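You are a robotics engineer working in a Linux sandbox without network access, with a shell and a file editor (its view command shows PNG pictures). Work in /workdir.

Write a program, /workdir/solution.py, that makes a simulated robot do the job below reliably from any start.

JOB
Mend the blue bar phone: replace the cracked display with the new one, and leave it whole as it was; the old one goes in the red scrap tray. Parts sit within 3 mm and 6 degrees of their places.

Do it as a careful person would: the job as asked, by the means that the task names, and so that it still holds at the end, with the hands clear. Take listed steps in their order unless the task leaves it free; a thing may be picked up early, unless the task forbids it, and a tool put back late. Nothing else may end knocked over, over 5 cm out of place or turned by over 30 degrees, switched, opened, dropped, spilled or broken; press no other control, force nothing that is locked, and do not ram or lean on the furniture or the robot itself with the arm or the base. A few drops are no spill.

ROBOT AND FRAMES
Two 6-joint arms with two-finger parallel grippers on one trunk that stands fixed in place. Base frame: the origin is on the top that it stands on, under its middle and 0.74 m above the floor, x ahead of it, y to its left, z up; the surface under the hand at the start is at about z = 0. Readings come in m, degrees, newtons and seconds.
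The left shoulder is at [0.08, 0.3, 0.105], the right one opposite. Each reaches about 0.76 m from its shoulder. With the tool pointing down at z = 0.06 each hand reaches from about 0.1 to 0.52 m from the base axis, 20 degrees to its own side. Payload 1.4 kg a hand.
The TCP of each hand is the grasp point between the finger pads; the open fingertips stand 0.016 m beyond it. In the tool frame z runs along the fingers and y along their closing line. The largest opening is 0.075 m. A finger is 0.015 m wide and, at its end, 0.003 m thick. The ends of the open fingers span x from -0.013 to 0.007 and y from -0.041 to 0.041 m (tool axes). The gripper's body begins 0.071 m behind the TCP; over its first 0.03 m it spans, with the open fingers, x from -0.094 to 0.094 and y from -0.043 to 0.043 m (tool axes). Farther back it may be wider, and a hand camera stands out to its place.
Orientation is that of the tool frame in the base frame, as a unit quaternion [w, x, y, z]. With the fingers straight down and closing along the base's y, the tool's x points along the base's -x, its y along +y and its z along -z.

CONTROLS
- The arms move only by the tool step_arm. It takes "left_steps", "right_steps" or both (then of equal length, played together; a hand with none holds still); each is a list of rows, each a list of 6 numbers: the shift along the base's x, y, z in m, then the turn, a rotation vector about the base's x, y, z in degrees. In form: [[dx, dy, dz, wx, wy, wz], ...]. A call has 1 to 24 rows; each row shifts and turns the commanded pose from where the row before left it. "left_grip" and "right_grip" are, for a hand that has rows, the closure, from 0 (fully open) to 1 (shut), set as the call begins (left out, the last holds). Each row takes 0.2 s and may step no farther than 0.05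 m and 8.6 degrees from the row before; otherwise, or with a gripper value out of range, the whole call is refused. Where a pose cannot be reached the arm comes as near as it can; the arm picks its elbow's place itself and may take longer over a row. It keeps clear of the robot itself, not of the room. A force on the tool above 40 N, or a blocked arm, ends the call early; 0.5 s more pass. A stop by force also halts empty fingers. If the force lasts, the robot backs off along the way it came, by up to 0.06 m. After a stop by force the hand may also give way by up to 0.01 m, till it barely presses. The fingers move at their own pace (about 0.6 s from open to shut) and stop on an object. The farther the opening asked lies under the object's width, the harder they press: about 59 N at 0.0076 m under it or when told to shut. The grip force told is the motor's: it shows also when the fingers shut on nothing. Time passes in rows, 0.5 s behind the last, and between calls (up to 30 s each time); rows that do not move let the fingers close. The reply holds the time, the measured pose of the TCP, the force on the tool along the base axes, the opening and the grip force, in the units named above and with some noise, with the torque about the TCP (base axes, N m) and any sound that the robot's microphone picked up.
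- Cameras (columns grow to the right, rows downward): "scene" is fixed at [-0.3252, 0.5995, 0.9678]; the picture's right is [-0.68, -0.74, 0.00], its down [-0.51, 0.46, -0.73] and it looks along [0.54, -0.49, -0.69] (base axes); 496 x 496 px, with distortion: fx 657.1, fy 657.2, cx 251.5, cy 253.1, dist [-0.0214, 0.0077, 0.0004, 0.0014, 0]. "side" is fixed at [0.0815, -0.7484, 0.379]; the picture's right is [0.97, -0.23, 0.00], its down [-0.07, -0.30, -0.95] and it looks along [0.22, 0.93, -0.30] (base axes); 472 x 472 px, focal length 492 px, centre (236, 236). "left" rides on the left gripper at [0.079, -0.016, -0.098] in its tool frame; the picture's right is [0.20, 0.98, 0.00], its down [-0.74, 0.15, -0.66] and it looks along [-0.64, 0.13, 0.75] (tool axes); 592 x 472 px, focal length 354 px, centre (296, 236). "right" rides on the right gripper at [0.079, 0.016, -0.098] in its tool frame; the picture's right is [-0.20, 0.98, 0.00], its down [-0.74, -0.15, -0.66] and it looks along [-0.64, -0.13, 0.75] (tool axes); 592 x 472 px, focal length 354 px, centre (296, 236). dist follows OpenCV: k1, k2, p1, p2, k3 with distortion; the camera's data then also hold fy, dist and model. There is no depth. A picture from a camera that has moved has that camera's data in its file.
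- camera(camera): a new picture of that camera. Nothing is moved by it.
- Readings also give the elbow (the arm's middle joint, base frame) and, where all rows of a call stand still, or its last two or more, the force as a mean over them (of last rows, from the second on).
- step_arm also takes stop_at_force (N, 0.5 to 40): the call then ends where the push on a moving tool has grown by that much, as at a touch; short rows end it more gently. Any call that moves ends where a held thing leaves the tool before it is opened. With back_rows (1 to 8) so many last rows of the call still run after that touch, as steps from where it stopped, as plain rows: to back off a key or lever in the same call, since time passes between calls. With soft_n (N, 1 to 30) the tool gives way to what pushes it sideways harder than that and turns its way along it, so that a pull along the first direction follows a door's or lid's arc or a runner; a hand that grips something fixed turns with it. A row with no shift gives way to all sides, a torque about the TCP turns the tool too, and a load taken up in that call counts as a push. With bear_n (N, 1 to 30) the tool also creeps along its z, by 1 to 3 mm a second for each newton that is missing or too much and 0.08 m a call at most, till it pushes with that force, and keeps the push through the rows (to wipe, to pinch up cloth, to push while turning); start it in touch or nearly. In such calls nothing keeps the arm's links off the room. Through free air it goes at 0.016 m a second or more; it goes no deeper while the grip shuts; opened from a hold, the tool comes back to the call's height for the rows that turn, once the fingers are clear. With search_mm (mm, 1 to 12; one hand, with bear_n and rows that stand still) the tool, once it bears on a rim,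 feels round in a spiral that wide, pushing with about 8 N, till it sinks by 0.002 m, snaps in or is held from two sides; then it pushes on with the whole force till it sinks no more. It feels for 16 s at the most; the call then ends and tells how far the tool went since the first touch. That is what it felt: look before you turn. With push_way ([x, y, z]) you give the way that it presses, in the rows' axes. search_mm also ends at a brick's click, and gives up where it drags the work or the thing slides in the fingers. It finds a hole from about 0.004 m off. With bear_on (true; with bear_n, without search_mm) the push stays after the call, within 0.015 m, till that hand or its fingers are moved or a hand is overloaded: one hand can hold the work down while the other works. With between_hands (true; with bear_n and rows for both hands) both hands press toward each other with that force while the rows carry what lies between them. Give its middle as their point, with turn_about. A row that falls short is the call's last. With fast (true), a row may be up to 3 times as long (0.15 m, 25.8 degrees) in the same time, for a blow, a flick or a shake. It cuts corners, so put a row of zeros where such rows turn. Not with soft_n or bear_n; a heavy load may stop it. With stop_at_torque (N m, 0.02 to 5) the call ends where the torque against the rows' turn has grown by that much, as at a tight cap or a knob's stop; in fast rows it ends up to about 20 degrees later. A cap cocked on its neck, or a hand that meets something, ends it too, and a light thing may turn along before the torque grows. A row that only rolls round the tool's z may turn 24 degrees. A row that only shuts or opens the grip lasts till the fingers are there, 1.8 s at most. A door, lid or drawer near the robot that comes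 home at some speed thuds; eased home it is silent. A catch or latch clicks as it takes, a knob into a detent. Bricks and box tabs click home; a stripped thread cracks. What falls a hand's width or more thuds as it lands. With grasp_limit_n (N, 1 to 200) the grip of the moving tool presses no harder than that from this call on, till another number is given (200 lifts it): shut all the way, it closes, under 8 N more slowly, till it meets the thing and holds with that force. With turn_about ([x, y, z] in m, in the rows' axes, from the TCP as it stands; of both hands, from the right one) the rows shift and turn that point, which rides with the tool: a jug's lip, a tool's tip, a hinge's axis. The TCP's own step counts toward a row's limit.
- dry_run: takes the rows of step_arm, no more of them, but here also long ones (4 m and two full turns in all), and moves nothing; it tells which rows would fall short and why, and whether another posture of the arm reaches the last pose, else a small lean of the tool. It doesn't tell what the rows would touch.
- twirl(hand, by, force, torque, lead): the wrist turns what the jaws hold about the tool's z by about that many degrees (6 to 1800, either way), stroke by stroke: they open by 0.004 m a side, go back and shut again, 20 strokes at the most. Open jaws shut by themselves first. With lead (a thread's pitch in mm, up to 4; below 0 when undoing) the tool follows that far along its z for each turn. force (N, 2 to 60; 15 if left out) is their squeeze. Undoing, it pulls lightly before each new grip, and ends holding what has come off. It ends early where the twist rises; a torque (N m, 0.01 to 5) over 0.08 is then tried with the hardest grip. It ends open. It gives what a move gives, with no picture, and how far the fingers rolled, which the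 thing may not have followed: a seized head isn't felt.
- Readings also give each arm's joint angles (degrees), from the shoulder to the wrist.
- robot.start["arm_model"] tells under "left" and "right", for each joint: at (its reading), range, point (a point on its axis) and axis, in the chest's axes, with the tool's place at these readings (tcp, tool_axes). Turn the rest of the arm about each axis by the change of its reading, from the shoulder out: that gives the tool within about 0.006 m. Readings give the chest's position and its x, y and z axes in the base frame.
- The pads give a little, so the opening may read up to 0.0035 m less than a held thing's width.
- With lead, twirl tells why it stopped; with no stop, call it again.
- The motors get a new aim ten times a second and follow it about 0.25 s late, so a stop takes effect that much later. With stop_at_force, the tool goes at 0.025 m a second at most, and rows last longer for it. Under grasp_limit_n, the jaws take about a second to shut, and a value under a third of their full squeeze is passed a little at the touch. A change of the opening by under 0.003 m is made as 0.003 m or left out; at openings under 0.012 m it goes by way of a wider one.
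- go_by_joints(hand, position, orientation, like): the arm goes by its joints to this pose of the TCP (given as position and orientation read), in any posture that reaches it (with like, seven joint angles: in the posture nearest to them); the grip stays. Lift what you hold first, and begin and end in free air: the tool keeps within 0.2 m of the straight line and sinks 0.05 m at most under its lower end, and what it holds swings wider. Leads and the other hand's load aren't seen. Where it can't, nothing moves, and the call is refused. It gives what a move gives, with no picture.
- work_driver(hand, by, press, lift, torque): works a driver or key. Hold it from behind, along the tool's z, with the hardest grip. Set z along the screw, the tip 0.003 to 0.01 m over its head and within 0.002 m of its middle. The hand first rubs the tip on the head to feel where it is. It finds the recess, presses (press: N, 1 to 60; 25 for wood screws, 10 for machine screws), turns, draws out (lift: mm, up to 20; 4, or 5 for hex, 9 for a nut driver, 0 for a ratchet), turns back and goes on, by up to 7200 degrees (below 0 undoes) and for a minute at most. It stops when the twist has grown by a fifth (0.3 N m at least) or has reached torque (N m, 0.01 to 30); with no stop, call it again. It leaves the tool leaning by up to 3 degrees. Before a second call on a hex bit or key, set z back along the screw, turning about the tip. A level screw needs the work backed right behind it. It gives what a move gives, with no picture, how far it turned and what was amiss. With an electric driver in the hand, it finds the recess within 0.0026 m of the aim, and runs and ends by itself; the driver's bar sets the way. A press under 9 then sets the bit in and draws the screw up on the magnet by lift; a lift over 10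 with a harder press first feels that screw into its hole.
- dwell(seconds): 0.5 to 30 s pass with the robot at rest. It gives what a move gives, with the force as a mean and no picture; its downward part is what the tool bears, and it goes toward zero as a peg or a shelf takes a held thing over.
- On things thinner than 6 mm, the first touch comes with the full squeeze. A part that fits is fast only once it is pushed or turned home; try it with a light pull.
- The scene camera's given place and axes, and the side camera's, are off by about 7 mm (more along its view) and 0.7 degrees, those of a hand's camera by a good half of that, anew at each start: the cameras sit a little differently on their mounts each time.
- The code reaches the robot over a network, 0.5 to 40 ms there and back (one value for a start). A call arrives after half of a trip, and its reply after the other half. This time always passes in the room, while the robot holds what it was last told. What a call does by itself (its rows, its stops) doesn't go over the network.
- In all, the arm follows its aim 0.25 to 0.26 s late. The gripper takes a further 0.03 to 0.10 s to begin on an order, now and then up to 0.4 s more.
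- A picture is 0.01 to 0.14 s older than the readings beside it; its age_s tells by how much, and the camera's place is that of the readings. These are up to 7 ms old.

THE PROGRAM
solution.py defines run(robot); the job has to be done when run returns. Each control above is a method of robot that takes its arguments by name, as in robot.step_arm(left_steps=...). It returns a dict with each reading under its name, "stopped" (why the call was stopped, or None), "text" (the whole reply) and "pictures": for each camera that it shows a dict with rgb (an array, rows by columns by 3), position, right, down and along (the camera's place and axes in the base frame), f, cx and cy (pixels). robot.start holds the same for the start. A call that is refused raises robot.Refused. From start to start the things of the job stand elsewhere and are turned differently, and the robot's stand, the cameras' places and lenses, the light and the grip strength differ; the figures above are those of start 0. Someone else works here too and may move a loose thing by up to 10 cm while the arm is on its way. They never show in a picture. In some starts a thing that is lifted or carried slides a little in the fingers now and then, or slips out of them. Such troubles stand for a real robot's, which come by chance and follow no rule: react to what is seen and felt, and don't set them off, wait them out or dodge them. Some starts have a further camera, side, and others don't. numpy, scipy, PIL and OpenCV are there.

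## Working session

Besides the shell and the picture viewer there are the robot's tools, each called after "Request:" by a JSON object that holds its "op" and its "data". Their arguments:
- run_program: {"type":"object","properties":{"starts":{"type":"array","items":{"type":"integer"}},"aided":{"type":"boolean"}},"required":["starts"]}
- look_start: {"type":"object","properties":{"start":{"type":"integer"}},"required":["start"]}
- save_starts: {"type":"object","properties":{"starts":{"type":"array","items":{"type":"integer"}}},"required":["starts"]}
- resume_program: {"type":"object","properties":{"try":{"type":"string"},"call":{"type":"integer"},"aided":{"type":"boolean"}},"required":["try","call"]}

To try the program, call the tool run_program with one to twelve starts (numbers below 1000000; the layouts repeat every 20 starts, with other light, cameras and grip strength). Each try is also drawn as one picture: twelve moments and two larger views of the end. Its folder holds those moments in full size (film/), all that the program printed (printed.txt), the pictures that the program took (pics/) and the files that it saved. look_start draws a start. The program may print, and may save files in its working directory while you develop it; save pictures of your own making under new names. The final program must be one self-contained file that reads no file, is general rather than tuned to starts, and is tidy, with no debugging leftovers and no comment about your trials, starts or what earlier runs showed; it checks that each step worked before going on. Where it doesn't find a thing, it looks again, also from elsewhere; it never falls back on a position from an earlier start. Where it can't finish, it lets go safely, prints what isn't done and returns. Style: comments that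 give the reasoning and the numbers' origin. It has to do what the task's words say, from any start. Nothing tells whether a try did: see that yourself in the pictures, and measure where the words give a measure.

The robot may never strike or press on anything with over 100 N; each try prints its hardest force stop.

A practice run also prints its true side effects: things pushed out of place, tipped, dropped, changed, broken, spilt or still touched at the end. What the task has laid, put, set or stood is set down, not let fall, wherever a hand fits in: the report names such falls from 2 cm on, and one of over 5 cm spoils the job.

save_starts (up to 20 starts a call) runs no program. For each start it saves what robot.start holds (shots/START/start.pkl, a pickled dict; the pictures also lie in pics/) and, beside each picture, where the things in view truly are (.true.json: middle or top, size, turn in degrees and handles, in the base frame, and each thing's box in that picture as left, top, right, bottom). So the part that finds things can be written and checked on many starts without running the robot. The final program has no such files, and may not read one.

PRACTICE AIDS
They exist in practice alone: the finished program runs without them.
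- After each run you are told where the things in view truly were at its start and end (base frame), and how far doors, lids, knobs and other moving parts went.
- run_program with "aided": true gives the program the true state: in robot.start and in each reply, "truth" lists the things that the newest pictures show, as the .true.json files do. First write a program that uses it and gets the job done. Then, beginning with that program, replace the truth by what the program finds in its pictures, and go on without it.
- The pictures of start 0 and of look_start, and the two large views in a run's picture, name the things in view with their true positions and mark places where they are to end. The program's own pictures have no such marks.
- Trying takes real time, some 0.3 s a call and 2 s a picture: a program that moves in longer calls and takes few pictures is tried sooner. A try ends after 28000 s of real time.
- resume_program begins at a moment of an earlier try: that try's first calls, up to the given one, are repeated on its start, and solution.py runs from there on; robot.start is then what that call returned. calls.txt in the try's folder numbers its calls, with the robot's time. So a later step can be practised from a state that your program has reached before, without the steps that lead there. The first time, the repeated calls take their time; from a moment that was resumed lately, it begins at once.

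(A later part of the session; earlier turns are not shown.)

```bash
cd /workdir/dev; ls; cat build.sh; cat ed.py; wc -l src/*; cat src/a_geom.py src/b_models.py
```

```text
arm.py
b1.pkl
b1.py
b2.pkl
b2.py
ba.py
base.py
build.sh
dv.py
e1.py
e2.py
e3.py
e4.py
e5.py
ed.py
h1.py
h2.py
h3.pkl
h3.py
k1.py
l1.py
lib.py
mont.py
moved.py
r1.py
s1.py
show.py
src
t1.py
t2.pkl
t2.py
t2s.py
t3.py
t4.py
t5.py
t6.py
t7.py
t8.py
util.py
vis.py
x1.py
#!/bin/sh
cd /workdir/dev/src
cat a_geom.py b_models.py c_vision.py d_arm.py e_bench.py f_job.py > /workdir/solution.py
[ "$1" = debug ] && cat z_debug.py >> /workdir/solution.py
python3 -m py_compile /workdir/solution.py && wc -l /workdir/solution.py
def sub(f,*pairs):
    p='/workdir/dev/src/'+f; s=open(p).read()
    for a,b in zip(pairs[::2],pairs[1::2]):
        assert s.count(a)==1,(s.count(a),a); s=s.replace(a,b)
    open(p,'w').write(s)
def span(f,a,b,new):
    p='/workdir/dev/src/'+f; s=open(p).read(); i=s.index(a); k=s.index(b,i) if b else len(s)
    open(p,'w').write(s[:i]+new+s[k:])
  112 src/a_geom.py
   79 src/b_models.py
  134 src/c_vision.py
  187 src/d_arm.py
  301 src/e_bench.py
  274 src/f_job.py
   82 src/z_debug.py
 1169 total
"""Replace the cracked display of the blue bar phone.

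The phone is a stack: rear housing (fast in its holder), display, steel frame (which carries the keys and the
earpiece) and front cover. So cover and frame are laid on the table, the cracked display goes into the scrap
tray, the new one into its seat, and frame and cover are pressed back on until they snap.

The arms are soft and their readings are off by millimetres and degrees, while the parts fit to half a millimetre.
So every grasp and every fit is steered by the hand's own camera: edge models of the things are fitted to its
pictures, which tells where they are relative to the fingers and to each other.

Lengths are in mm, angles in degrees, forces in N. A pose is a 4 x 4 matrix, in the base frame unless said otherwise.
"""
import itertools
from collections import namedtuple

import cv2
import numpy as np
from numpy.linalg import inv, norm
from scipy import fft
from scipy.spatial.transform import Rotation


class Mishap(Exception):
    """A step went wrong, but may be tried again."""


class Failure(Exception):
    """The job cannot be finished."""


# ---------------------------------------------------------------- geometry

def pose(x=0., y=0., z=0., yaw=0., pitch=0.):
    T = np.eye(4)
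    T[:3, :3] = Rotation.from_euler('yz', [pitch, yaw], degrees=True).as_matrix()
    T[:3, 3] = x, y, z
    return T


def plus(T, step):
    """T shifted by step[:3] and turned about its own origin by the rotation vector step[3:]."""
    X = T.copy()
    X[:3, 3] += step[:3]
    X[:3, :3] = cv2.Rodrigues(np.radians(step[3:]))[0] @ T[:3, :3]
    return X


def minus(A, B):
    """The step that takes B to A."""
    return np.r_[A[:3, 3] - B[:3, 3], Rotation.from_matrix(A[:3, :3] @ B[:3, :3].T).as_rotvec(degrees=True)]


def twist(step):
    return plus(np.eye(4), step)


def offset(A, B):
    """The step that takes B to A, along the axes of B."""
    return minus(inv(B) @ A, np.eye(4))


def at_height(T, z):
    return pose(z=z - T[2, 3]) @ T


def apply(T, points):
    return np.asarray(points, float) @ T[:3, :3].T + T[:3, 3]


def unit(v):
    return v / (norm(v, axis=-1, keepdims=True) + 1e-12)


def wrap(angle):
    return (angle + 180) % 360 - 180


def bearing(v):
    return np.degrees(np.arctan2(v[1], v[0]))


def apart(A, B):
    """Distance of two poses as seen from above."""
    return norm(A[:2, 3] - B[:2, 3])


def grid(middle, cells, cell):
    """A level square of points round middle."""
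    steps = (np.arange(cells) - cells // 2) * cell
    return middle + np.dstack([*np.meshgrid(steps, steps, indexing='ij'), np.zeros((cells, cells))])


def outside(box, points):
    """Signed distance from a rounded box (middle x, middle y, length, width, corner radius), seen from above."""
    x, y, length, width, radius = box
    d = abs(points[..., :2] - [x, y]) - [length / 2 - radius, width / 2 - radius]
    return norm(np.maximum(d, 0), axis=-1) + np.minimum(d.max(-1), 0) - radius


def outline(box, spacing=1.6):
    """Points round a rounded box, and the outward normal at each."""
    x, y, length, width, radius = box
    a, b = length / 2 - radius, width / 2 - radius
    middles = lambda n: (np.arange(n) + .5) / max(n, 1)
    long, short = (2 * middles(round(2 * half / spacing)) - 1 for half in (a, b))
    arc = middles(max(1, round(np.pi / 2 * radius / spacing))) * np.pi / 2
    half = ([(a, b * t, 1, 0) for t in short] + [(a, b, np.cos(t), np.sin(t)) for t in arc]
            + [(a * t, b, 0, 1) for t in long] + [(-a, b, -np.sin(t), np.cos(t)) for t in arc])
    both = np.r_[half, np.negative(half)]
    return both[:, :2] + radius * both[:, 2:] + [x, y], both[:, 2:]


# ---------------------------------------------------------------- what the things look like

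# How the inside of an outline differs from what lies round it, as weights on red, green and blue. Shiny things
# and edges against an unknown ground may differ either way.
ANY, LIGHT, DARK = (0, 0, 0), (.33, .34, .33), (-.33, -.34, -.33)
RED, BLUE, GREEN, TINTED = (1, 0, -1), (-1, 0, 1), (-.5, 1, -.5), (-.5, 0, -.5)
# The foot of a wall shows only on the side that faces the camera; a top edge in one colour only on the far side.
ALL, NEAR, FAR = 0, 1, -1


class Model:
    """Edges (box, height, contrast, side) to look for, and solids (box, bottom, top, holes...) that hide things.

    The origin lies under the middle of the thing, x points to the phone's display end.
    """

    def __init__(self, top, edges, solids):
        rows = []
        for box, z, contrast, side in edges:
            rows += [(*p, z, *n, 0, *contrast, side) for p, n in zip(*outline(box))]
        self.points, self.normals, self.contrast, side = np.split(np.array(rows, float), [3, 6, 9], axis=1)
        self.tangents, self.side = np.cross([0, 0, 1], self.normals), side[:, 0]
        self.top, self.solids, self.box = top, solids, solids[0][0]
        self.face = np.c_[self.points, self.tangents][abs(self.points[:, 2] - top) < 2.5]   # alike from every side

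    def hides(self, points, eye):
        """Which points lie behind this thing, or within a millimetre of its silhouette, as seen from eye."""
        hidden = np.zeros(len(points), bool)
        for box, bottom, top, *holes in self.solids:
            for z in np.linspace(bottom, top, 4):
                rise = z - points[:, 2]
                crossing = points + (eye - points) * (rise / (eye[2] - points[:, 2]))[:, None]
                margin = np.clip(rise - 1, -.2, 1)
                inside = outside(box, crossing) < margin
                for hole in holes:
                    inside &= outside(hole, crossing) > -margin
                hidden |= inside & (rise > .3)
        return hidden


def disc(x, y, diameter):
    return x, y, diameter, diameter, diameter / 2


# All sizes were measured by triangulation, from hand-camera pictures of the parts taken from many sides.
PLATE, HOUSING = (0, 0, 149, 99.65, 5.9), (0, 0, 126, 55.7, 10.1)
RAILS = [(0, y, 59.9, 11.1, 2.7) for y in (-34.8, 34.8)]
RIM_OUT, RIM_IN = (24, 0, 47.4, 43.75, 1), (24, 0, 44.9, 41, .5)      # the low white rim round the display's seat
HOLDER = Model(
    8.5,
    [(PLATE, 7.6, ANY, ALL), (HOUSING, 8.8, DARK, NEAR), ((0, 0, 122.8, 52.6, 8.6), 16.3, GREEN, ALL),
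     (RIM_OUT, 17.6, LIGHT, FAR), (RIM_IN, 17.6, DARK, NEAR)]
    + [(disc(x, y, 5.9), 9.2, LIGHT, ALL) for x in (-66.2, 66.2) for y in (-42.2, 42.2)]
    + [(rail, z, RED, side) for rail in RAILS for z, side in ((13.2, FAR), (8.6, NEAR))]
    + [(disc(-50.2 + 10.41 * i, y, 6.1), 16.2, LIGHT, ALL) for i in range(5) for y in (-13.6, 0, 13.6)],
    [(PLATE, 0, 7.6), (HOUSING, 8, 16.2)] + [(rail, 8, 13.2) for rail in RAILS])

PANEL = (0, 0, 43.9, 39.6, .5)
GLASS, STRIP = (2.3, 0, 35.9, 36.1, .5), (-19.35, 0, 3.5, 27.1, .5)   # the orange strip marks the keypad end
DISPLAY = Model(5.3, [(PANEL, 5.3, LIGHT, ALL), (GLASS, 5.3, TINTED, ALL), (STRIP, 5.3, RED, ALL)], [(PANEL, 0, 5.3)])

STEEL, WINDOW = (0, 0, 118.6, 51.35, 6.3), (25.6, 0, 35.2, 35.9, 1)
KEYS = ([(-48.48 + 9.03 * i, y, 7.68, 11.71, 2.55) for i in range(4) for y in (-13.08, 0, 13.08)]
        + [(-7, -13.57, 10.6, 10.7, 2.55), (-7, 13.57, 10.6, 10.7, 2.55), (-7, 0, 11.7, 13.65, 2.55)])
FRAME = Model(
    6.35,
    [(STEEL, 6.35, ANY, ALL), (WINDOW, 6.35, ANY, NEAR), ((51.4, 0, 4.3, 15.7, 1.5), 11, RED, ALL),
     (disc(-6.6, -13.6, 4.46), 12.9, RED, ALL), (disc(-6.6, 13.6, 4.46), 12.9, GREEN, ALL)]
    + [(key, 12.9, LIGHT, FAR) for key in KEYS],
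    [(STEEL, 0, 6.35, WINDOW), ((-27, 0, 52, 38, 2), 6.35, 12.9), ((51.4, 0, 9, 19, 2), 6.35, 11)])

SHELL, KEY_WINDOW, LENS = (0, 0, 126, 56.1, 10.7), (-26.9, 0, 53.7, 39.3, 3), (25.96, 0, 37.9, 38, 3.3)
COVER = Model(12.4, [(SHELL, 12.4, ANY, FAR), (SHELL, 0, BLUE, NEAR), ((25.96, 0, 44.5, 44.6, 5.5), 12.7, RED, ALL),
               (LENS, 12.7, DARK, ALL), (KEY_WINDOW, 12.4, RED, NEAR)], [(SHELL, 0, 12.4, KEY_WINDOW, LENS)])

BIN, BIN_IN = (0, 0, 100, 75, 6), (0, 0, 94, 69, 3)
TRAY = Model(20, [(BIN, 20, RED, FAR), (BIN, 0, RED, NEAR)], [(BIN, 0, 20, BIN_IN)])
```

```bash
cd /workdir/dev; cat src/c_vision.py src/d_arm.py
```

```text
# ---------------------------------------------------------------- pictures

FEW = 20                    # fewer edge points than this could match anything


def camera_pose(data):
    T = pose(*np.multiply(data['position'], 1000))
    T[:3, :3] = Rotation.from_matrix(np.transpose([data['right'], data['down'], data['along']])).as_matrix()
    return T


class Picture:
    """A picture with the pose of its camera. Edge sets are arrays of rows (point, tangent, contrast)."""

    def __init__(self, data, camera, arm=None):
        self.camera, self.arm = camera, arm
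        self.doubt = np.repeat([5, 2.5] if arm else [7, .7], 3)     # how far off the camera's pose may be
        self.rgb = cv2.GaussianBlur(data['rgb'].astype(np.float32), (0, 0), .7)
        self.focal = np.array([data['f'], data.get('fy', data['f'])])
        self.centre = np.array([data['cx'], data['cy']])
        self.mask = np.zeros(self.rgb.shape[:2], np.uint8)

    def project(self, points):
        P = apply(inv(self.camera), points)
        return P[..., :2] / np.maximum(P[..., 2:], 1) * self.focal + self.centre

    def sample(self, pixels):
        return cv2.remap(self.rgb, pixels.astype(np.float32), None, cv2.INTER_CUBIC, borderMode=cv2.BORDER_REPLICATE)

    def shows(self, pixels):
        inside = ((pixels > 3) & (pixels < np.subtract(self.mask.shape[::-1], 4))).all(-1)
        index = np.where(inside[..., None], pixels, 0).round().astype(int)
        return inside & (self.mask[index[..., 1], index[..., 0]] == 0)

    def in_view(self, parts, T, screens=()):
        """The edges of parts (model, pose on T) that this picture should show, in the frame of T.

        They hide each other, and screens (model, pose) hide them too.
        """
        eye, edges = self.camera[:3, 3], []
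        screens = [*screens, *((model, T @ local) for model, local in parts)]
        for model, local in parts:
            facing = (unit(apply(inv(T @ local), eye) - model.points) * model.normals).sum(1)
            keep = np.select([model.side == NEAR, model.side == FAR], [facing > .15, facing < -.02], True)
            edges.append(np.c_[apply(local, model.points), model.tangents @ local[:3, :3].T, model.contrast][keep])
        edges = np.concatenate(edges)
        edges = edges[self.shows(self.project(apply(T, edges[:, :3])))]
        for model, X in screens:
            edges = edges[~model.hides(apply(inv(X) @ T, edges[:, :3]), apply(inv(X), eye))]
        return edges

    def trace(self, edges, T, reach):
        """Look across each edge, reach pixels to both sides, for the best step of the expected contrast.

        Returns where it lies, the direction across it, and a weight that is 0 where there is none.
        """
        pixels = self.project(apply(T, edges[:, :3]))
        along = unit(self.project(apply(T, edges[:, :3] + .1 * edges[:, 3:6])) - pixels)
        across = np.c_[-along[:, 1], along[:, 0]]
        s = np.arange(-reach - 1.5, reach + 1.6, .5)
        lines = pixels[:, None] + s[:, None] * across[:, None]
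        profile = sum(self.sample(lines + k * along[:, None]) for k in (-1, 0, 1)) / 3
        step, mean, s = profile[:, :-4] - profile[:, 4:], (profile[:, :-4] + profile[:, 4:]) / 2, s[3:-3]
        # Steps count relative to the brightness (kept off zero), so that light and colour cast do not matter.
        level, contrast = mean.mean(2) + 25, edges[:, None, 6:]
        size = np.where(contrast.any(2), (step / (mean + 15) * contrast).sum(2) * level, norm(step, axis=2) / 3 ** .5)
        before, here, after, strength = size[:, :-2], size[:, 1:-1], size[:, 2:], (size / level)[:, 1:-1]
        peak = (here >= before) & (here > after) & (strength > .035)        # above the grain
        merit = peak * np.sqrt(np.clip(strength, 0, .3)) * np.exp(-(s / reach) ** 2)
        best = np.arange(len(edges)), merit.argmax(1)
        a, b, c = before[best], here[best], after[best]
        shift = s[best[1]] + .5 * np.clip((a - c) / (2 * (a - 2 * b + c) - 1e-9), -.5, .5)
        return pixels + shift[:, None] * across, across, peak[best] * np.clip(strength[best] / .15, 0, 1)

    def fit(self, edges, prior, spread, start=None, reaches=(7, 5, 4, 3, 2.5, 2, 2), least=0):
        """Move a pose until its edges lie on those of the picture; spread is the covariance of the prior pose.

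        Returns the pose and the share of the edges (or of least, if they are fewer) that were found within a pixel.
        """
        T, firmness = prior if start is None else start, inv(spread)
        if len(edges) < FEW:
            return T, 0.
        for reach in reaches:
            found, across, weight = self.trace(edges, T, reach)
            for _ in range(3):
                C = inv(self.camera) @ T
                P = apply(C, edges[:, :3])
                miss = ((self.project(apply(T, edges[:, :3])) - found) * across).sum(1)
                slope = across * self.focal / P[:, 2:]
                slope = np.c_[slope, -(slope * P[:, :2]).sum(1) / P[:, 2]] @ C[:3, :3]
                J = np.c_[slope, np.radians(np.cross(edges[:, :3], slope))]
                # Wrong matches fade out, ever more strictly as the reach shrinks.
                w = weight / (1 + (miss / (.22 * reach)) ** 2) ** 2 / (.3 * reach) ** 2
                T = T @ twist(-np.linalg.solve(J.T * w @ J + firmness, J.T * w @ miss + firmness @ offset(T, prior)))
        return T, np.sum((weight > 0) & (abs(miss) < 1)) / max(len(edges), least)

    def from_above(self, middle, cells, cell):
        """The level plane through middle, seen from above: the points, where they lie in the picture, and the
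        change of the logarithmic colours from cell to cell along x and y."""
        points = grid(middle, cells, cell)
        pixels = self.project(points)
        colours = cv2.GaussianBlur(np.log(np.maximum(self.sample(pixels), 0) + 20), (0, 0), .6)
        return points, pixels, np.gradient(colours, axis=(0, 1))

    def likely_poses(self, edges, T, radius, span, count):
        """The poses, shifted level from T by up to radius and turned by up to span degrees, at which the edges best
        match the picture: their directions are correlated with those in the view from above, at each turn."""
        if len(edges) < FEW:
            return []
        cell, half = 1.5, norm(edges[:, :2], axis=1).max()
        middle = np.r_[T[:2, 3], np.median(apply(T, edges[:, :3])[:, 2])]
        cells = fft.next_fast_len(int(2 * (radius + half) / cell))
        points, pixels, (dx, dy) = self.from_above(middle, cells, cell)
        # Doubling the angle makes both senses of an edge alike; dividing by the strength makes faint ones count.
        tensor = np.dstack([(dx * dy).mean(2) * 2, (dx * dx - dy * dy).mean(2), (dx * dx + dy * dy).mean(2)])
        tensor = cv2.GaussianBlur(tensor, (0, 0), 1)
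        field = -(tensor[..., 1] + 1j * tensor[..., 0]) / (tensor[..., 2] + .03 ** 2) * self.shows(pixels)
        spectrum, eye = fft.fft2(field.astype(np.complex64)), self.camera[:3, 3]
        best, turns = np.zeros((cells, cells), np.float32), np.zeros((cells, cells))
        for yaw in np.linspace(-span, span, 1 + 2 * round(np.radians(span) * half / 4)):    # 4 mm at the corners
            X, template = plus(T, [0, 0, 0, 0, 0, yaw]), np.zeros((cells, cells), np.complex64)
            rays = apply(X, edges[:, :3]) - eye
            places = eye + rays * (middle[2] - eye[2]) / rays[:, 2:] - middle       # where they appear on the plane
            index = (places[:, :2] / cell).round().astype(int) % cells
            np.add.at(template, tuple(index.T), (edges[:, 3:6] @ X[:3, :3].T @ [1, 1j, 0]) ** 2)
            match = fft.ifft2(spectrum * fft.fft2(template).conj()).real / len(edges)
            turns[match > best] = yaw
            best = np.maximum(best, match)
        peaks = best == cv2.dilate(best, np.ones((15, 15) if radius > 60 else (3, 3)))
        best *= peaks & (norm(points - middle, axis=2) < radius)
        order = np.unravel_index(np.argsort(-best, axis=None)[:count], best.shape)
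        return [plus(T, [*points[i, j] - middle, 0, 0, turns[i, j]]) for i, j in zip(*order) if best[i, j] > .1]


# ---------------------------------------------------------------- the arms

DOWN = pose(pitch=180)      # fingers down, closing along y, the camera behind them and looking ahead
TIP = 16                    # the fingertips stand this far beyond the TCP
WIDE = 75                   # the largest opening
# The outline of a finger as its camera sees it: tool frame, y counted outward from the gripping face.
FINGER = np.array([[5, 7.63, -10.56], [5.6, 2.47, 15.98], [4.58, 0, 16.09], [-5.55, 0, 15.93], [-23.92, 0, -4.1]])
FINGER_ROOT = np.array([[-50, 0, -45], [-20, 30, -70], [12, 60, -50], [12, 42, -42]])
BODY = np.array([(x, y, -71) for x in np.linspace(-94, 94, 11) for y in (-43, 0, 43)]
                + [(115, y, -98) for y in (-35, 0, 35)])        # the gripper's underside, and its camera
BODY_ROW = 420              # from this row of a hand's picture on, the gripper's body is in the way


class Arm:
    """One arm with its hand and camera. `pose` is where the tool truly is, as far as the pictures have shown."""

    def __init__(self, robot, side):
        self.robot, self.side, self.sign = robot, side, 1 if side == 'left' else -1
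        self.take(robot.start)
        self.command = self.read.copy()
        self.error = np.zeros(6)                            # the true pose less the reading
        self.mount, self.calibrated = inv(self.read) @ camera_pose(robot.start['pictures'][side]), False
        self.load, self.sounds = 0, ''                      # the width of what is held; what has been heard
        model, chest = robot.start['arm_model'][side], np.multiply(robot.start['chest position'], 1000)
        real = np.any(model['axis'], axis=1)                # the list of seven has one joint that is not there
        self.axes, self.pivots = unit(np.array(model['axis'])[real]), np.array(model['point'])[real] * 1000 + chest
        self.angles, self.ranges = np.array(model['at'])[real], np.array(model['range'])[real]
        self.tool = pose(*(np.multiply(model['tcp'], 1000) + chest))
        self.tool[:3, :3] = np.transpose(model['tool_axes'])
        self.foot = pose(*self.pivots[0][:2])

    @property
    def pose(self):
        return plus(self.read, self.error)

    @property
    def lag(self):
        """How far the tool has stayed above its command."""
        return self.read[2, 3] - self.command[2, 3]

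    @property
    def emptied(self):
        """Whether the fingers have lost what they held."""
        return self.width < self.load - 3

    def take(self, reply):
        self.read = pose(*np.multiply(reply[self.side + '_position'], 1000))
        self.read[:3, :3] = Rotation.from_quat(np.roll(reply[self.side + '_orientation'], -1)).as_matrix()
        self.force = np.array(reply[self.side + '_contact_force'])
        self.width = reply[self.side + '_grip_width'] * 1000

    def heading(self, T):
        """The bearing of a tool pose from the arm's foot, and how far the wrist is rolled from that bearing."""
        out = bearing(T[:3, 3] - self.foot[:3, 3])
        return out, wrap(bearing(T[:3, 1]) - 90 - out)

    def slack(self, T):
        """Degrees that the joints have left to their limits at this tool pose; below 0 if it is out of reach."""
        T = plus(T, -self.error)
        out, roll = self.heading(T)
        q = np.array([out, 20, 90, 70, 90, -roll])          # elbow up, as the arms stand
        for _ in range(12):
            X, axes, pivots = np.eye(4), [], []
            for axis, pivot, angle in zip(self.axes, self.pivots, q - self.angles):
                axes.append(X[:3, :3] @ axis)
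                pivots.append(apply(X, pivot))
                turn = twist(np.r_[0, 0, 0, axis * angle])
                turn[:3, 3] = pivot - apply(turn, pivot)
                X = X @ turn
            X = X @ self.tool
            miss = minus(T, X)
            if abs(miss).max() < .3:
                return min((q - self.ranges[:, 0]).min(), (self.ranges[:, 1] - q).min())
            J = np.c_[np.radians(np.cross(axes, X[:3, 3] - pivots)), axes]
            q = q + np.clip(np.linalg.solve(J @ J.T + 1e-3 * np.eye(6), J @ miss), -25, 25)
        return -1

    def strain(self, T):
        """A cost for holding the tool so: a wrist rolled far, and an arm stretched or folded, are less sure."""
        return (self.heading(T)[1] / 90) ** 2 + ((apart(T, self.foot) - 280) / 150) ** 2

    def drawn_in(self, T, distance):
        return pose(*unit(self.foot[:2, 3] - T[:2, 3]) * distance) @ T

    def eased(self, T):
        """This pose, or if it is out of reach the nearest one toward the foot that is not."""
        return next((X for X in (self.drawn_in(T, d) for d in range(0, 120, 10)) if self.slack(X) > 1), T)

    def play(self, poses, **options):
        """Lead the command through these poses, 0.2 s each. False if the arm could not reach one of them."""
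        reached = True
        while len(poses):
            rows = []
            for T in poses[:24]:
                row = minus(T, self.command).round(1)       # as the robot rounds it, so the command stays known
                self.command = plus(self.command, row)
                rows.append((row / [1000, 1000, 1000, 1, 1, 1]).tolist())
            reply, poses = self.robot.step_arm(**{self.side + '_steps': rows}, **options), poses[24:]
            self.take(reply)
            self.sounds += ' '.join(line for line in reply['text'].splitlines() if line.startswith('heard'))
            if reply['stopped'] or 'short by' in reply['text']:
                self.command, reached, poses = self.read.copy(), False, []      # the robot goes on from where it is
            if reply['stopped'] or self.emptied:
                raise Mishap(f"the {self.side} arm: {reply['stopped'] or 'the fingers are empty'}")
        return reached

    def line(self, A, B, pace):
        """Poses from A to B, at most pace mm and 8 degrees apart, over which the wrist rolls evenly."""
        (out, roll), (end_out, end_roll) = self.heading(A), self.heading(B)
        rest = minus(plus(B, [0, 0, 0, 0, 0, out + roll - end_out - end_roll]), A)
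        turning = abs(end_roll - roll) + norm(rest[3:]) + .42 * norm(rest[:2])      # degrees a mm, close to the foot
        count = int(max(norm(rest[:3]) / pace, turning / 8)) + 1
        poses = [(t, plus(A, rest * t)) for t in np.arange(1, count + 1) / count]
        return [plus(T, [0, 0, 0, 0, 0, self.heading(T)[0] - out + t * (end_roll - roll)]) for t, T in poses]

    def move(self, *stops, pace=25):
        """Go through these tool poses. False if one of them is out of reach."""
        poses = [self.command]
        for T in stops:
            poses += self.line(poses[-1], plus(T, -self.error), pace)
        return self.play(poses[1:] + poses[-1:])

    def lift(self, rise, pace):
        """Move the command up or down, wherever the arm itself has got to."""
        return self.move(pose(z=rise) @ plus(self.command, self.error), pace=pace)

    def nudge(self, T, sink=None):
        """Add to the command what the tool still lacks to be at T; with sink, go down by that whatever T's height."""
        miss = np.clip(minus(T, self.pose), -3, 3)
        if sink:
            miss[2] = -sink
        if not self.play([plus(self.command, miss)]):
            raise Mishap(f'the {self.side} arm is at the end of its reach')

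    def settle(self, T, tolerance=.35):
        """Friction leaves the tool up to 2.5 mm from its command; nudges take up that slack without overshooting."""
        for _ in range(8):
            if abs(minus(T, self.pose)).max() > tolerance:
                self.nudge(T)

    def touch_down(self, T, step):
        """Go straight down toward T in steps, until the tool stays behind by more than friction explains."""
        stalls = 0
        while stalls < 2 and self.lag < 12:
            if self.pose[2, 3] < T[2, 3] - 15:
                raise Mishap('nothing was touched')
            height = self.read[2, 3]
            self.nudge(T, step)
            stalls = stalls + 1 if self.lag > 3 and height - self.read[2, 3] < step / 3 else 0

    def grip(self, opening, force=200):
        self.load = 0
        self.play([self.command] * 5, grasp_limit_n=force, **{self.side + '_grip': 1 - min(opening / WIDE, 1)})

    def fingers(self, shape, opening=None):
        return [(shape + [0, (opening or self.width) / 2, 0]) * [1, side, 1] for side in (1, -1)]

    def photo(self):
        """A new picture of the hand's camera, with the gripper masked out."""
        picture = Picture(self.robot.camera(camera=self.side)['pictures'][self.side], self.pose @ self.mount, self)
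        for finger in self.fingers(np.r_[FINGER, FINGER_ROOT]):
            cv2.fillPoly(picture.mask, [picture.project(apply(self.pose, finger)).round().astype(np.int32)], 1)
        picture.mask[BODY_ROW:] = 1
        picture.mask = cv2.dilate(picture.mask, np.ones((7, 7), np.uint8))
        return picture

    def calibrate(self, pictures):
        """Find where the camera truly sits on the hand from the outline of the fingers, and correct the pictures.

        In the mean of pictures from several places the background is blurred and the fingers are not.
        """
        lens = self.robot.start['pictures'][self.side]
        mean = Picture(dict(lens, rgb=np.mean([picture.rgb for picture in pictures], 0)), self.mount)
        edges = np.array([(*point, *unit(b - a) * side, *DARK)
                          for side, finger in zip((1, -1), self.fingers(FINGER)) for a, b in zip(finger, finger[1:])
                          for point in np.linspace(a, b, int(norm(b - a) / 1.5) + 2)[1:-1]])
        spread = np.diag([4, 4, 5, .2, .2, .2]) ** 2        # a turn of the camera looks just like a shift
        shifts = itertools.product((-4, 0, 4), (-4, 0, 4), (-8, 0, 8))
        seen, score = max((mean.fit(edges, pose(), spread, pose(*self.mount[:3, :3] @ shift)) for shift in shifts),
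                          key=lambda fit: fit[1])
        if score > .7:
            correction = inv(self.mount) @ inv(seen) @ self.mount
            self.mount, self.calibrated = self.mount @ correction, True
            for picture in pictures:
                picture.camera = picture.camera @ correction
```

```bash
cd /workdir/dev; cat src/e_bench.py
```

```text
# ---------------------------------------------------------------- where the things are

# How far a thing may be from where it is thought to be: standard deviations along and about its own axes.
FIXED = np.zeros(6)
LEVEL = np.array([12, 12, 0, 0, 0, 10])     # it lies flat
ASKEW = np.array([10, 10, 8, 8, 8, 10])     # it may lie on something
HELD = np.array([2, 2, 2, 3, 3, 3])
SURE, LIKELY = .95, .65                     # shares of a thing's edges that have to be found

# Hand poses (x, y, z, yaw, pitch; mirrored for the right hand) from which the cameras cover all that the arms reach.
# They keep close to the robot, because nothing is known yet of what stands farther out.
TOURS = [[(190, 400, 145, 100, 0), (210, 380, 205, 45, -20), (240, 220, 175, 30, -10), (240, 120, 175, -10, -10),
          (240, 160, 205, -75, -20), (210, 130, 145, -135, 0), (210, 300, 145, -75, -10)],
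         [(210, 380, 175, 60, -10), (240, 380, 205, 30, -20), (240, 300, 175, 60, -20), (180, 160, 145, 0, 0),
          (240, 220, 205, -45, -20), (240, 100, 205, -75, -20), (240, 300, 145, -75, -10)]]
PARKED = (190, 400, 145, 35, 0)
LANE = 215                  # at this x the gripper, which spans 103 mm all round, is clear of trunk and leaflets
ELBOW_ROOM = 195            # nearer to its own foot, a low hand meets the arm with its camera (by dry_run)
CRUISE = 90                 # an empty hand travels with its fingertips well above all that lies on the table
ROBOT = [(disc(0, 0, 104), 0, 88), (disc(0, 0, 44), 88, 999)] + [(disc(60, y, 90), 0, 150) for y in (-300, 300)]
MAP = np.array([250, 50, 0]), 300, 3        # middle, cells and cell size of the map of the table

Sighting = namedtuple('Sighting', 'score seen true freedom picture')


class Thing:
    """Something on the bench. It rides on its base: the table, another thing, or the arm that holds it."""

    def __init__(self, name, model, turns=(0, 180)):
        self.name, self.model, self.turns = name, model, turns      # turns that leave its outline alike
        self.base, self.local, self.freedom, self.lost = None, pose(), LEVEL, True

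    @property
    def pose(self):
        return self.base.pose @ self.local if self.base else self.local

    def put(self, base, T, freedom):
        self.base, self.local, self.freedom, self.lost = base, inv(base.pose) @ T, freedom, False


class Part(Thing):
    """A part of the phone.

    seat: its pose in the phone; hover: from this height over the seat it may meet something;
    pinch: the point between the fingertips when it is held; force: of that grip; snaps: whether it is pressed home.
    """

    def __init__(self, name, model, turns, seat, hover, pinch, force, snaps):
        super().__init__(name, model, turns)
        self.seat, self.hover, self.pinch, self.force, self.snaps = seat, hover, pinch, force, snaps

    def width(self, grasp):
        """Its width between the fingers, with the tool at the pose grasp in its own frame."""
        return self.model.box[2 + int(abs(grasp[1, 1]) > .7)]


class Bench:
    """The arms and the things, and how the things are found."""

    def __init__(self, robot):
        self.robot, self.arms = robot, [Arm(robot, 'right'), Arm(robot, 'left')]
        self.out = set(self.arms)                           # the arms that are not parked
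        self.table, self.phone, self.tray = Thing('table', None), Thing('phone', HOLDER), Thing('tray', TRAY, (0,))
        self.table.lost = False
        # The fingertips have to stay above the rim round the display and the housing under frame and cover.
        self.old, self.new = (Part(name, DISPLAY, (0, 90, 180, 270), pose(24, 0, 16.3), 2, (0, 0, 2.9), 22, False)
                              for name in ('cracked display', 'new display'))
        self.frame = Part('frame', FRAME, (0, 180), pose(z=16.3), 6, (-10, 0, 2.3), 45, True)
        self.cover = Part('cover', COVER, (0, 180), pose(z=16.1), 7, (0, 0, 4.5), 45, True)
        self.parts = [self.old, self.new, self.frame, self.cover]
        self.things = [self.phone, self.tray] + self.parts
        for part in (self.old, self.frame, self.cover):
            part.put(self.phone, part.seat, FIXED)
        # Until a picture shows it bare, the table counts as cluttered.
        self.clutter, self.evidence = np.full((2, MAP[1], MAP[1]), 1e-3)

    def others(self, thing):
        """The things whose places are known, but for this one and what rides on it."""
        return [other for other in self.things if not (other.lost or getattr(other.base, 'lost', False))
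                and thing not in (other, other.base)]

    def gap(self, points, thing=None):
        """How near these points come, sideways, to the robot and to the things but this one."""
        gaps = []
        for solids, T in [(ROBOT, pose())] + [(other.model.solids, other.pose) for other in self.others(thing)]:
            local = apply(inv(T), points)
            for box, _, top, *holes in solids:
                gap = np.max([outside(box, local)] + [-outside(hole, local) for hole in holes], axis=0)
                gaps.append(gap[local[:, 2] < top].min(initial=99))
        return min(gaps)

    # ------------------------------------------------------------ seeing

    def edges(self, picture, thing, T):
        """The edges of a thing, and of the parts on it, that the picture should show if the thing is at T."""
        parts = [(thing.model, pose())] + [(part.model, part.local) for part in self.parts if part.base is thing]
        return picture.in_view(parts, T, [(other.model, other.pose) for other in self.others(thing)])

    def sighting(self, picture, thing, guess, freedom, start=None):
        """Fit a thing to a picture from a guess at its pose.

        Where it is seen differs from the guess partly because the thing is elsewhere, and partly because the camera
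        is. The difference is shared out between them by their covariances, as in a Kalman filter.
        """
        R, lever = guess[:3, :3].T, guess[:3, 3] - picture.camera[:3, 3]
        J = np.block([[R, R @ np.radians(np.cross(np.eye(3), lever)).T], [0 * R, R]])
        own = np.diag(freedom ** 2)
        spread = own + (freedom is not HELD) * (J * picture.doubt ** 2) @ J.T
        start = guess if start is None else start
        least = min(len(thing.model.points) / 3.5, 150)     # a glimpse of one side proves nothing
        seen, score = picture.fit(self.edges(picture, thing, start), guess, spread, start, least=least)
        if score > .4:                                      # other edges may be in view from where the fit has got to
            seen, score = picture.fit(self.edges(picture, thing, seen), guess, spread, seen, (3, 2, 2), least)
        step = offset(seen, guess)
        pull = np.linalg.solve(spread, step)
        return Sighting(score - max(0, step @ pull - 6) / 200, seen, guess @ twist(own @ pull), freedom, picture)

    def anywhere(self, picture, thing, middle, radius):
        """Sightings of what looks like a thing, turned any way, within radius of middle. The phone is told by its
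        cover. What has fallen is sought at the heights of tray, holder and phone as well."""
        model, rise = (COVER, self.cover.seat[2, 3]) if thing is self.phone else (thing.model, 0)
        for z, freedom in [(0, LEVEL)] + [(z, ASKEW) for z in (5, 13, 21) if thing.freedom is ASKEW]:
            for T in picture.likely_poses(model.face, pose(*middle[:2], z + rise), radius, 180, 4):
                yield max((self.sighting(picture, thing, at_height(T, z) @ pose(yaw=turn), freedom)
                           for turn in thing.turns), key=lambda sighting: sighting.score)

    def nearby(self, picture, thing, radius):
        """Sightings of a thing: where it should be, then as far off as the hand may err or a held part slide."""
        T, freedom = thing.pose, thing.freedom
        yield self.sighting(picture, thing, T, freedom)
        heights = (0, -5, 5) if freedom is not HELD else (0, -3, 3)
        for guesses in zip(*(picture.likely_poses(self.edges(picture, thing, T), pose(z=z) @ T, 40, 12, 4)
                             for z in heights)):
            for guess in guesses:
                yield self.sighting(picture, thing, guess, freedom)
        if radius:
            yield from self.anywhere(picture, thing, T[:3, 3], radius)

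    def see(self, picture, thing, radius=0):
        """Find a thing in a picture just taken, and correct its pose and the hand's. True if it is there.

        With a radius it may also have been moved by that much.
        """
        def best_of(sightings, best=None):
            merit = lambda sighting: sighting.score - .05 * (sighting.freedom is ASKEW)
            while not (best and best.score > SURE) and (sighting := next(sightings, None)):
                best = max(best or sighting, sighting, key=merit)
            return best

        first = best_of(self.nearby(picture, thing, radius))
        # A fit can catch on an edge beside the right one; small kicks along and about each axis free it.
        kicks = np.kron([[1], [-1]], np.diag([2, 2, 3, 4, 4, 3]))
        best = best_of((self.sighting(picture, thing, first.true, first.freedom, first.seen @ twist(kick))
                        for kick in kicks), first)
        if best.score < LIKELY:
            return False
        if thing.freedom is not FIXED:
            level = at_height(best.true, thing.pose[2, 3] * (thing.freedom is LEVEL))
            thing.put(thing.base, level if best.freedom is LEVEL else best.true, best.freedom)
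        correction, arm = thing.pose @ inv(best.seen), picture.arm
        arm.error, picture.camera = minus(correction @ arm.pose, arm.read), correction @ picture.camera
        if thing is self.phone:                             # large and fast on the table, it is the best landmark
            picture.doubt = picture.doubt / 10
        return True

    def note(self, picture):
        """Enter into the map where a picture shows edges on the table; a near view outweighs the far ones."""
        points, pixels, slopes = picture.from_above(*MAP)
        edges = np.clip((norm(slopes, axis=(0, 3)) - .06) / .1, 0, 1)
        weight = picture.shows(pixels) * (300 / norm(points - picture.camera[:3, 3], axis=2)) ** 4 / picture.doubt[0]
        self.clutter += weight * edges
        self.evidence += weight

    # ------------------------------------------------------------ getting about

    def travel(self, arm, goal, z=CRUISE):
        """Go to a tool pose at height z or above, with the other arm parked.

        What is tall stands at the back of the table, so the hand draws back before it goes sideways or turns.
        """
        for other in self.out - {arm}:
            self.park(other)
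        self.out.add(arm)
        self.route(arm, goal, z)

    def route(self, arm, goal, z):
        def in_lane(T, x):
            x = max(x, arm.foot[0, 3] + np.sqrt(max(0, ELBOW_ROOM ** 2 - (T[1, 3] - arm.foot[1, 3]) ** 2)))
            X = pose(x - T[0, 3]) @ T
            return plus(X, [0, 0, 0, 0, 0, arm.heading(X)[0] - arm.heading(T)[0]])      # with the wrist as it was

        for _ in range(3):
            ends, lane = [at_height(T, max(z, T[2, 3])) for T in (arm.pose, goal)], []
            turn = abs(sum(arm.heading(ends[0])) - sum(arm.heading(goal)))
            if apart(*ends) > 70 or turn > 30:
                far = abs(ends[0][1, 3] - goal[1, 3]) > 130 or turn > 30
                x = LANE if far else max(LANE, min(T[0, 3] for T in ends))
                first, last = (in_lane(T, x) for T in ends)
                lane = [first] + [in_lane(T, x) for T in arm.line(first, last, 50)]
            if arm.move(*map(arm.eased, (ends[0], *lane, ends[1])), goal) or norm(minus(arm.pose, goal)) < 10:
                return
            # It has come up against a limit or against itself; toward the middle of its reach it is free again.
            arm.move(pose(z=8) @ arm.drawn_in(arm.pose, np.clip(apart(arm.pose, arm.foot) - 280, -25, 25)))
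        raise Mishap(f'the {arm.side} arm fell short')

    @staticmethod
    def stance(arm, x, y, z, yaw, pitch):
        return pose(x, arm.sign * y, z, arm.sign * yaw, pitch) @ DOWN

    def park(self, arm):
        self.route(arm, self.stance(arm, *PARKED), CRUISE)
        self.out.discard(arm)

    # ------------------------------------------------------------ searching

    def tour(self, views):
        """Pictures of the whole table, from both hands and from the fixed camera."""
        pictures = []
        for arm in self.arms:
            if arm in self.out:
                self.park(arm)
        for arm in self.arms:
            arm.grip(WIDE)
            arm.error, own = np.zeros(6), []
            self.out.add(arm)
            for view in views:
                arm.move(self.stance(arm, *view))
                own.append(arm.photo())
            if not arm.calibrated:
                arm.calibrate(own)
            self.park(arm)
            pictures += own
        scene = self.robot.camera(camera='scene')['pictures']['scene']
        return pictures + [Picture(scene, camera_pose(scene))]

    def overviews(self, T):
        """Arms and tool poses from which to see a place on the table, from different sides, the easiest first."""
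        options = []
        for arm, yaw, back in itertools.product(self.arms, range(-180, 180, 20), (40, 80, 120, 160, 200)):
            view = pose(*T[:2, 3], 135, yaw) @ pose(-back) @ DOWN
            if view[0, 3] < max(240, T[0, 3] - 140) and apart(view, arm.foot) > 150:
                options.append((arm.strain(view) + abs(back - 110) / 60 + .3 * (arm not in self.out), arm, yaw, view))
        used = []
        for _, arm, yaw, view in sorted(options, key=lambda option: option[0]):
            if all(abs(wrap(yaw - other)) > 30 for other in used) and self.gap(apply(view, BODY)) > 20 \
                    and arm.slack(view) > 3:
                used.append(yaw)
                yield arm, view

    def inspect(self, thing, radius, views):
        """Look for a thing near its place, from up to so many sides. True if it is found."""
        for arm, view in itertools.islice(self.overviews(thing.pose), views):
            self.travel(arm, view)
            if arm.width < WIDE - 3:
                arm.grip(WIDE)
            picture = arm.photo()
            if thing is not self.phone and apart(thing.pose, self.phone.pose) < 130:
                self.see(picture, self.phone)
            if self.see(picture, thing, radius):
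                self.note(picture)
                return True
        return False

    def identify(self, pictures, thing):
        """Take the place on which the most pictures agree, and make sure by a closer look.

        The leaflet shows the parts as well, but it stands upright, so its pictures seem to lie elsewhere in each view.
        """
        found = []
        for picture in pictures:
            ahead = picture.camera[:3, 3] + 230 * unit(picture.camera[:3, 2] * [1, 1, 0])
            found += self.anywhere(picture, thing, *((ahead, 250) if picture.arm else (MAP[0], 450)))
        found = [sighting for sighting in found if sighting.score > .5]
        for _ in range(3):
            if not found:
                return
            groups = [[other for other in found if apart(one.true, other.true) < 35] for one in found]
            group = max(groups, key=lambda group: sum((sighting.score - .5) ** 2 for sighting in group))
            found = [sighting for sighting in found if not any(sighting is member for member in group)]
            best = max(group, key=lambda sighting: sighting.score)
            steps = [minus(sighting.true, best.true) for sighting in group]
            thing.put(self.table, plus(best.true, np.mean([s for s in steps if abs(s[5]) < 20], 0)), best.freedom)
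            if thing is self.phone:
                thing.freedom = FIXED                       # from now on everything is reckoned from it
            if self.inspect(thing, 0 if thing is self.phone else 45, 2):
                return
            thing.freedom, thing.lost = LEVEL, True

    def search(self, *things):
        """Search the whole table, and if need be again from other places."""
        pictures = []
        for views in TOURS:
            pictures += self.tour(views)
            for thing in things:
                if thing.lost:
                    self.identify(pictures, thing)
            if not any(thing.lost for thing in things):
                return pictures
        raise Failure('could not find the ' + ' or the '.join(thing.name for thing in things if thing.lost))
```

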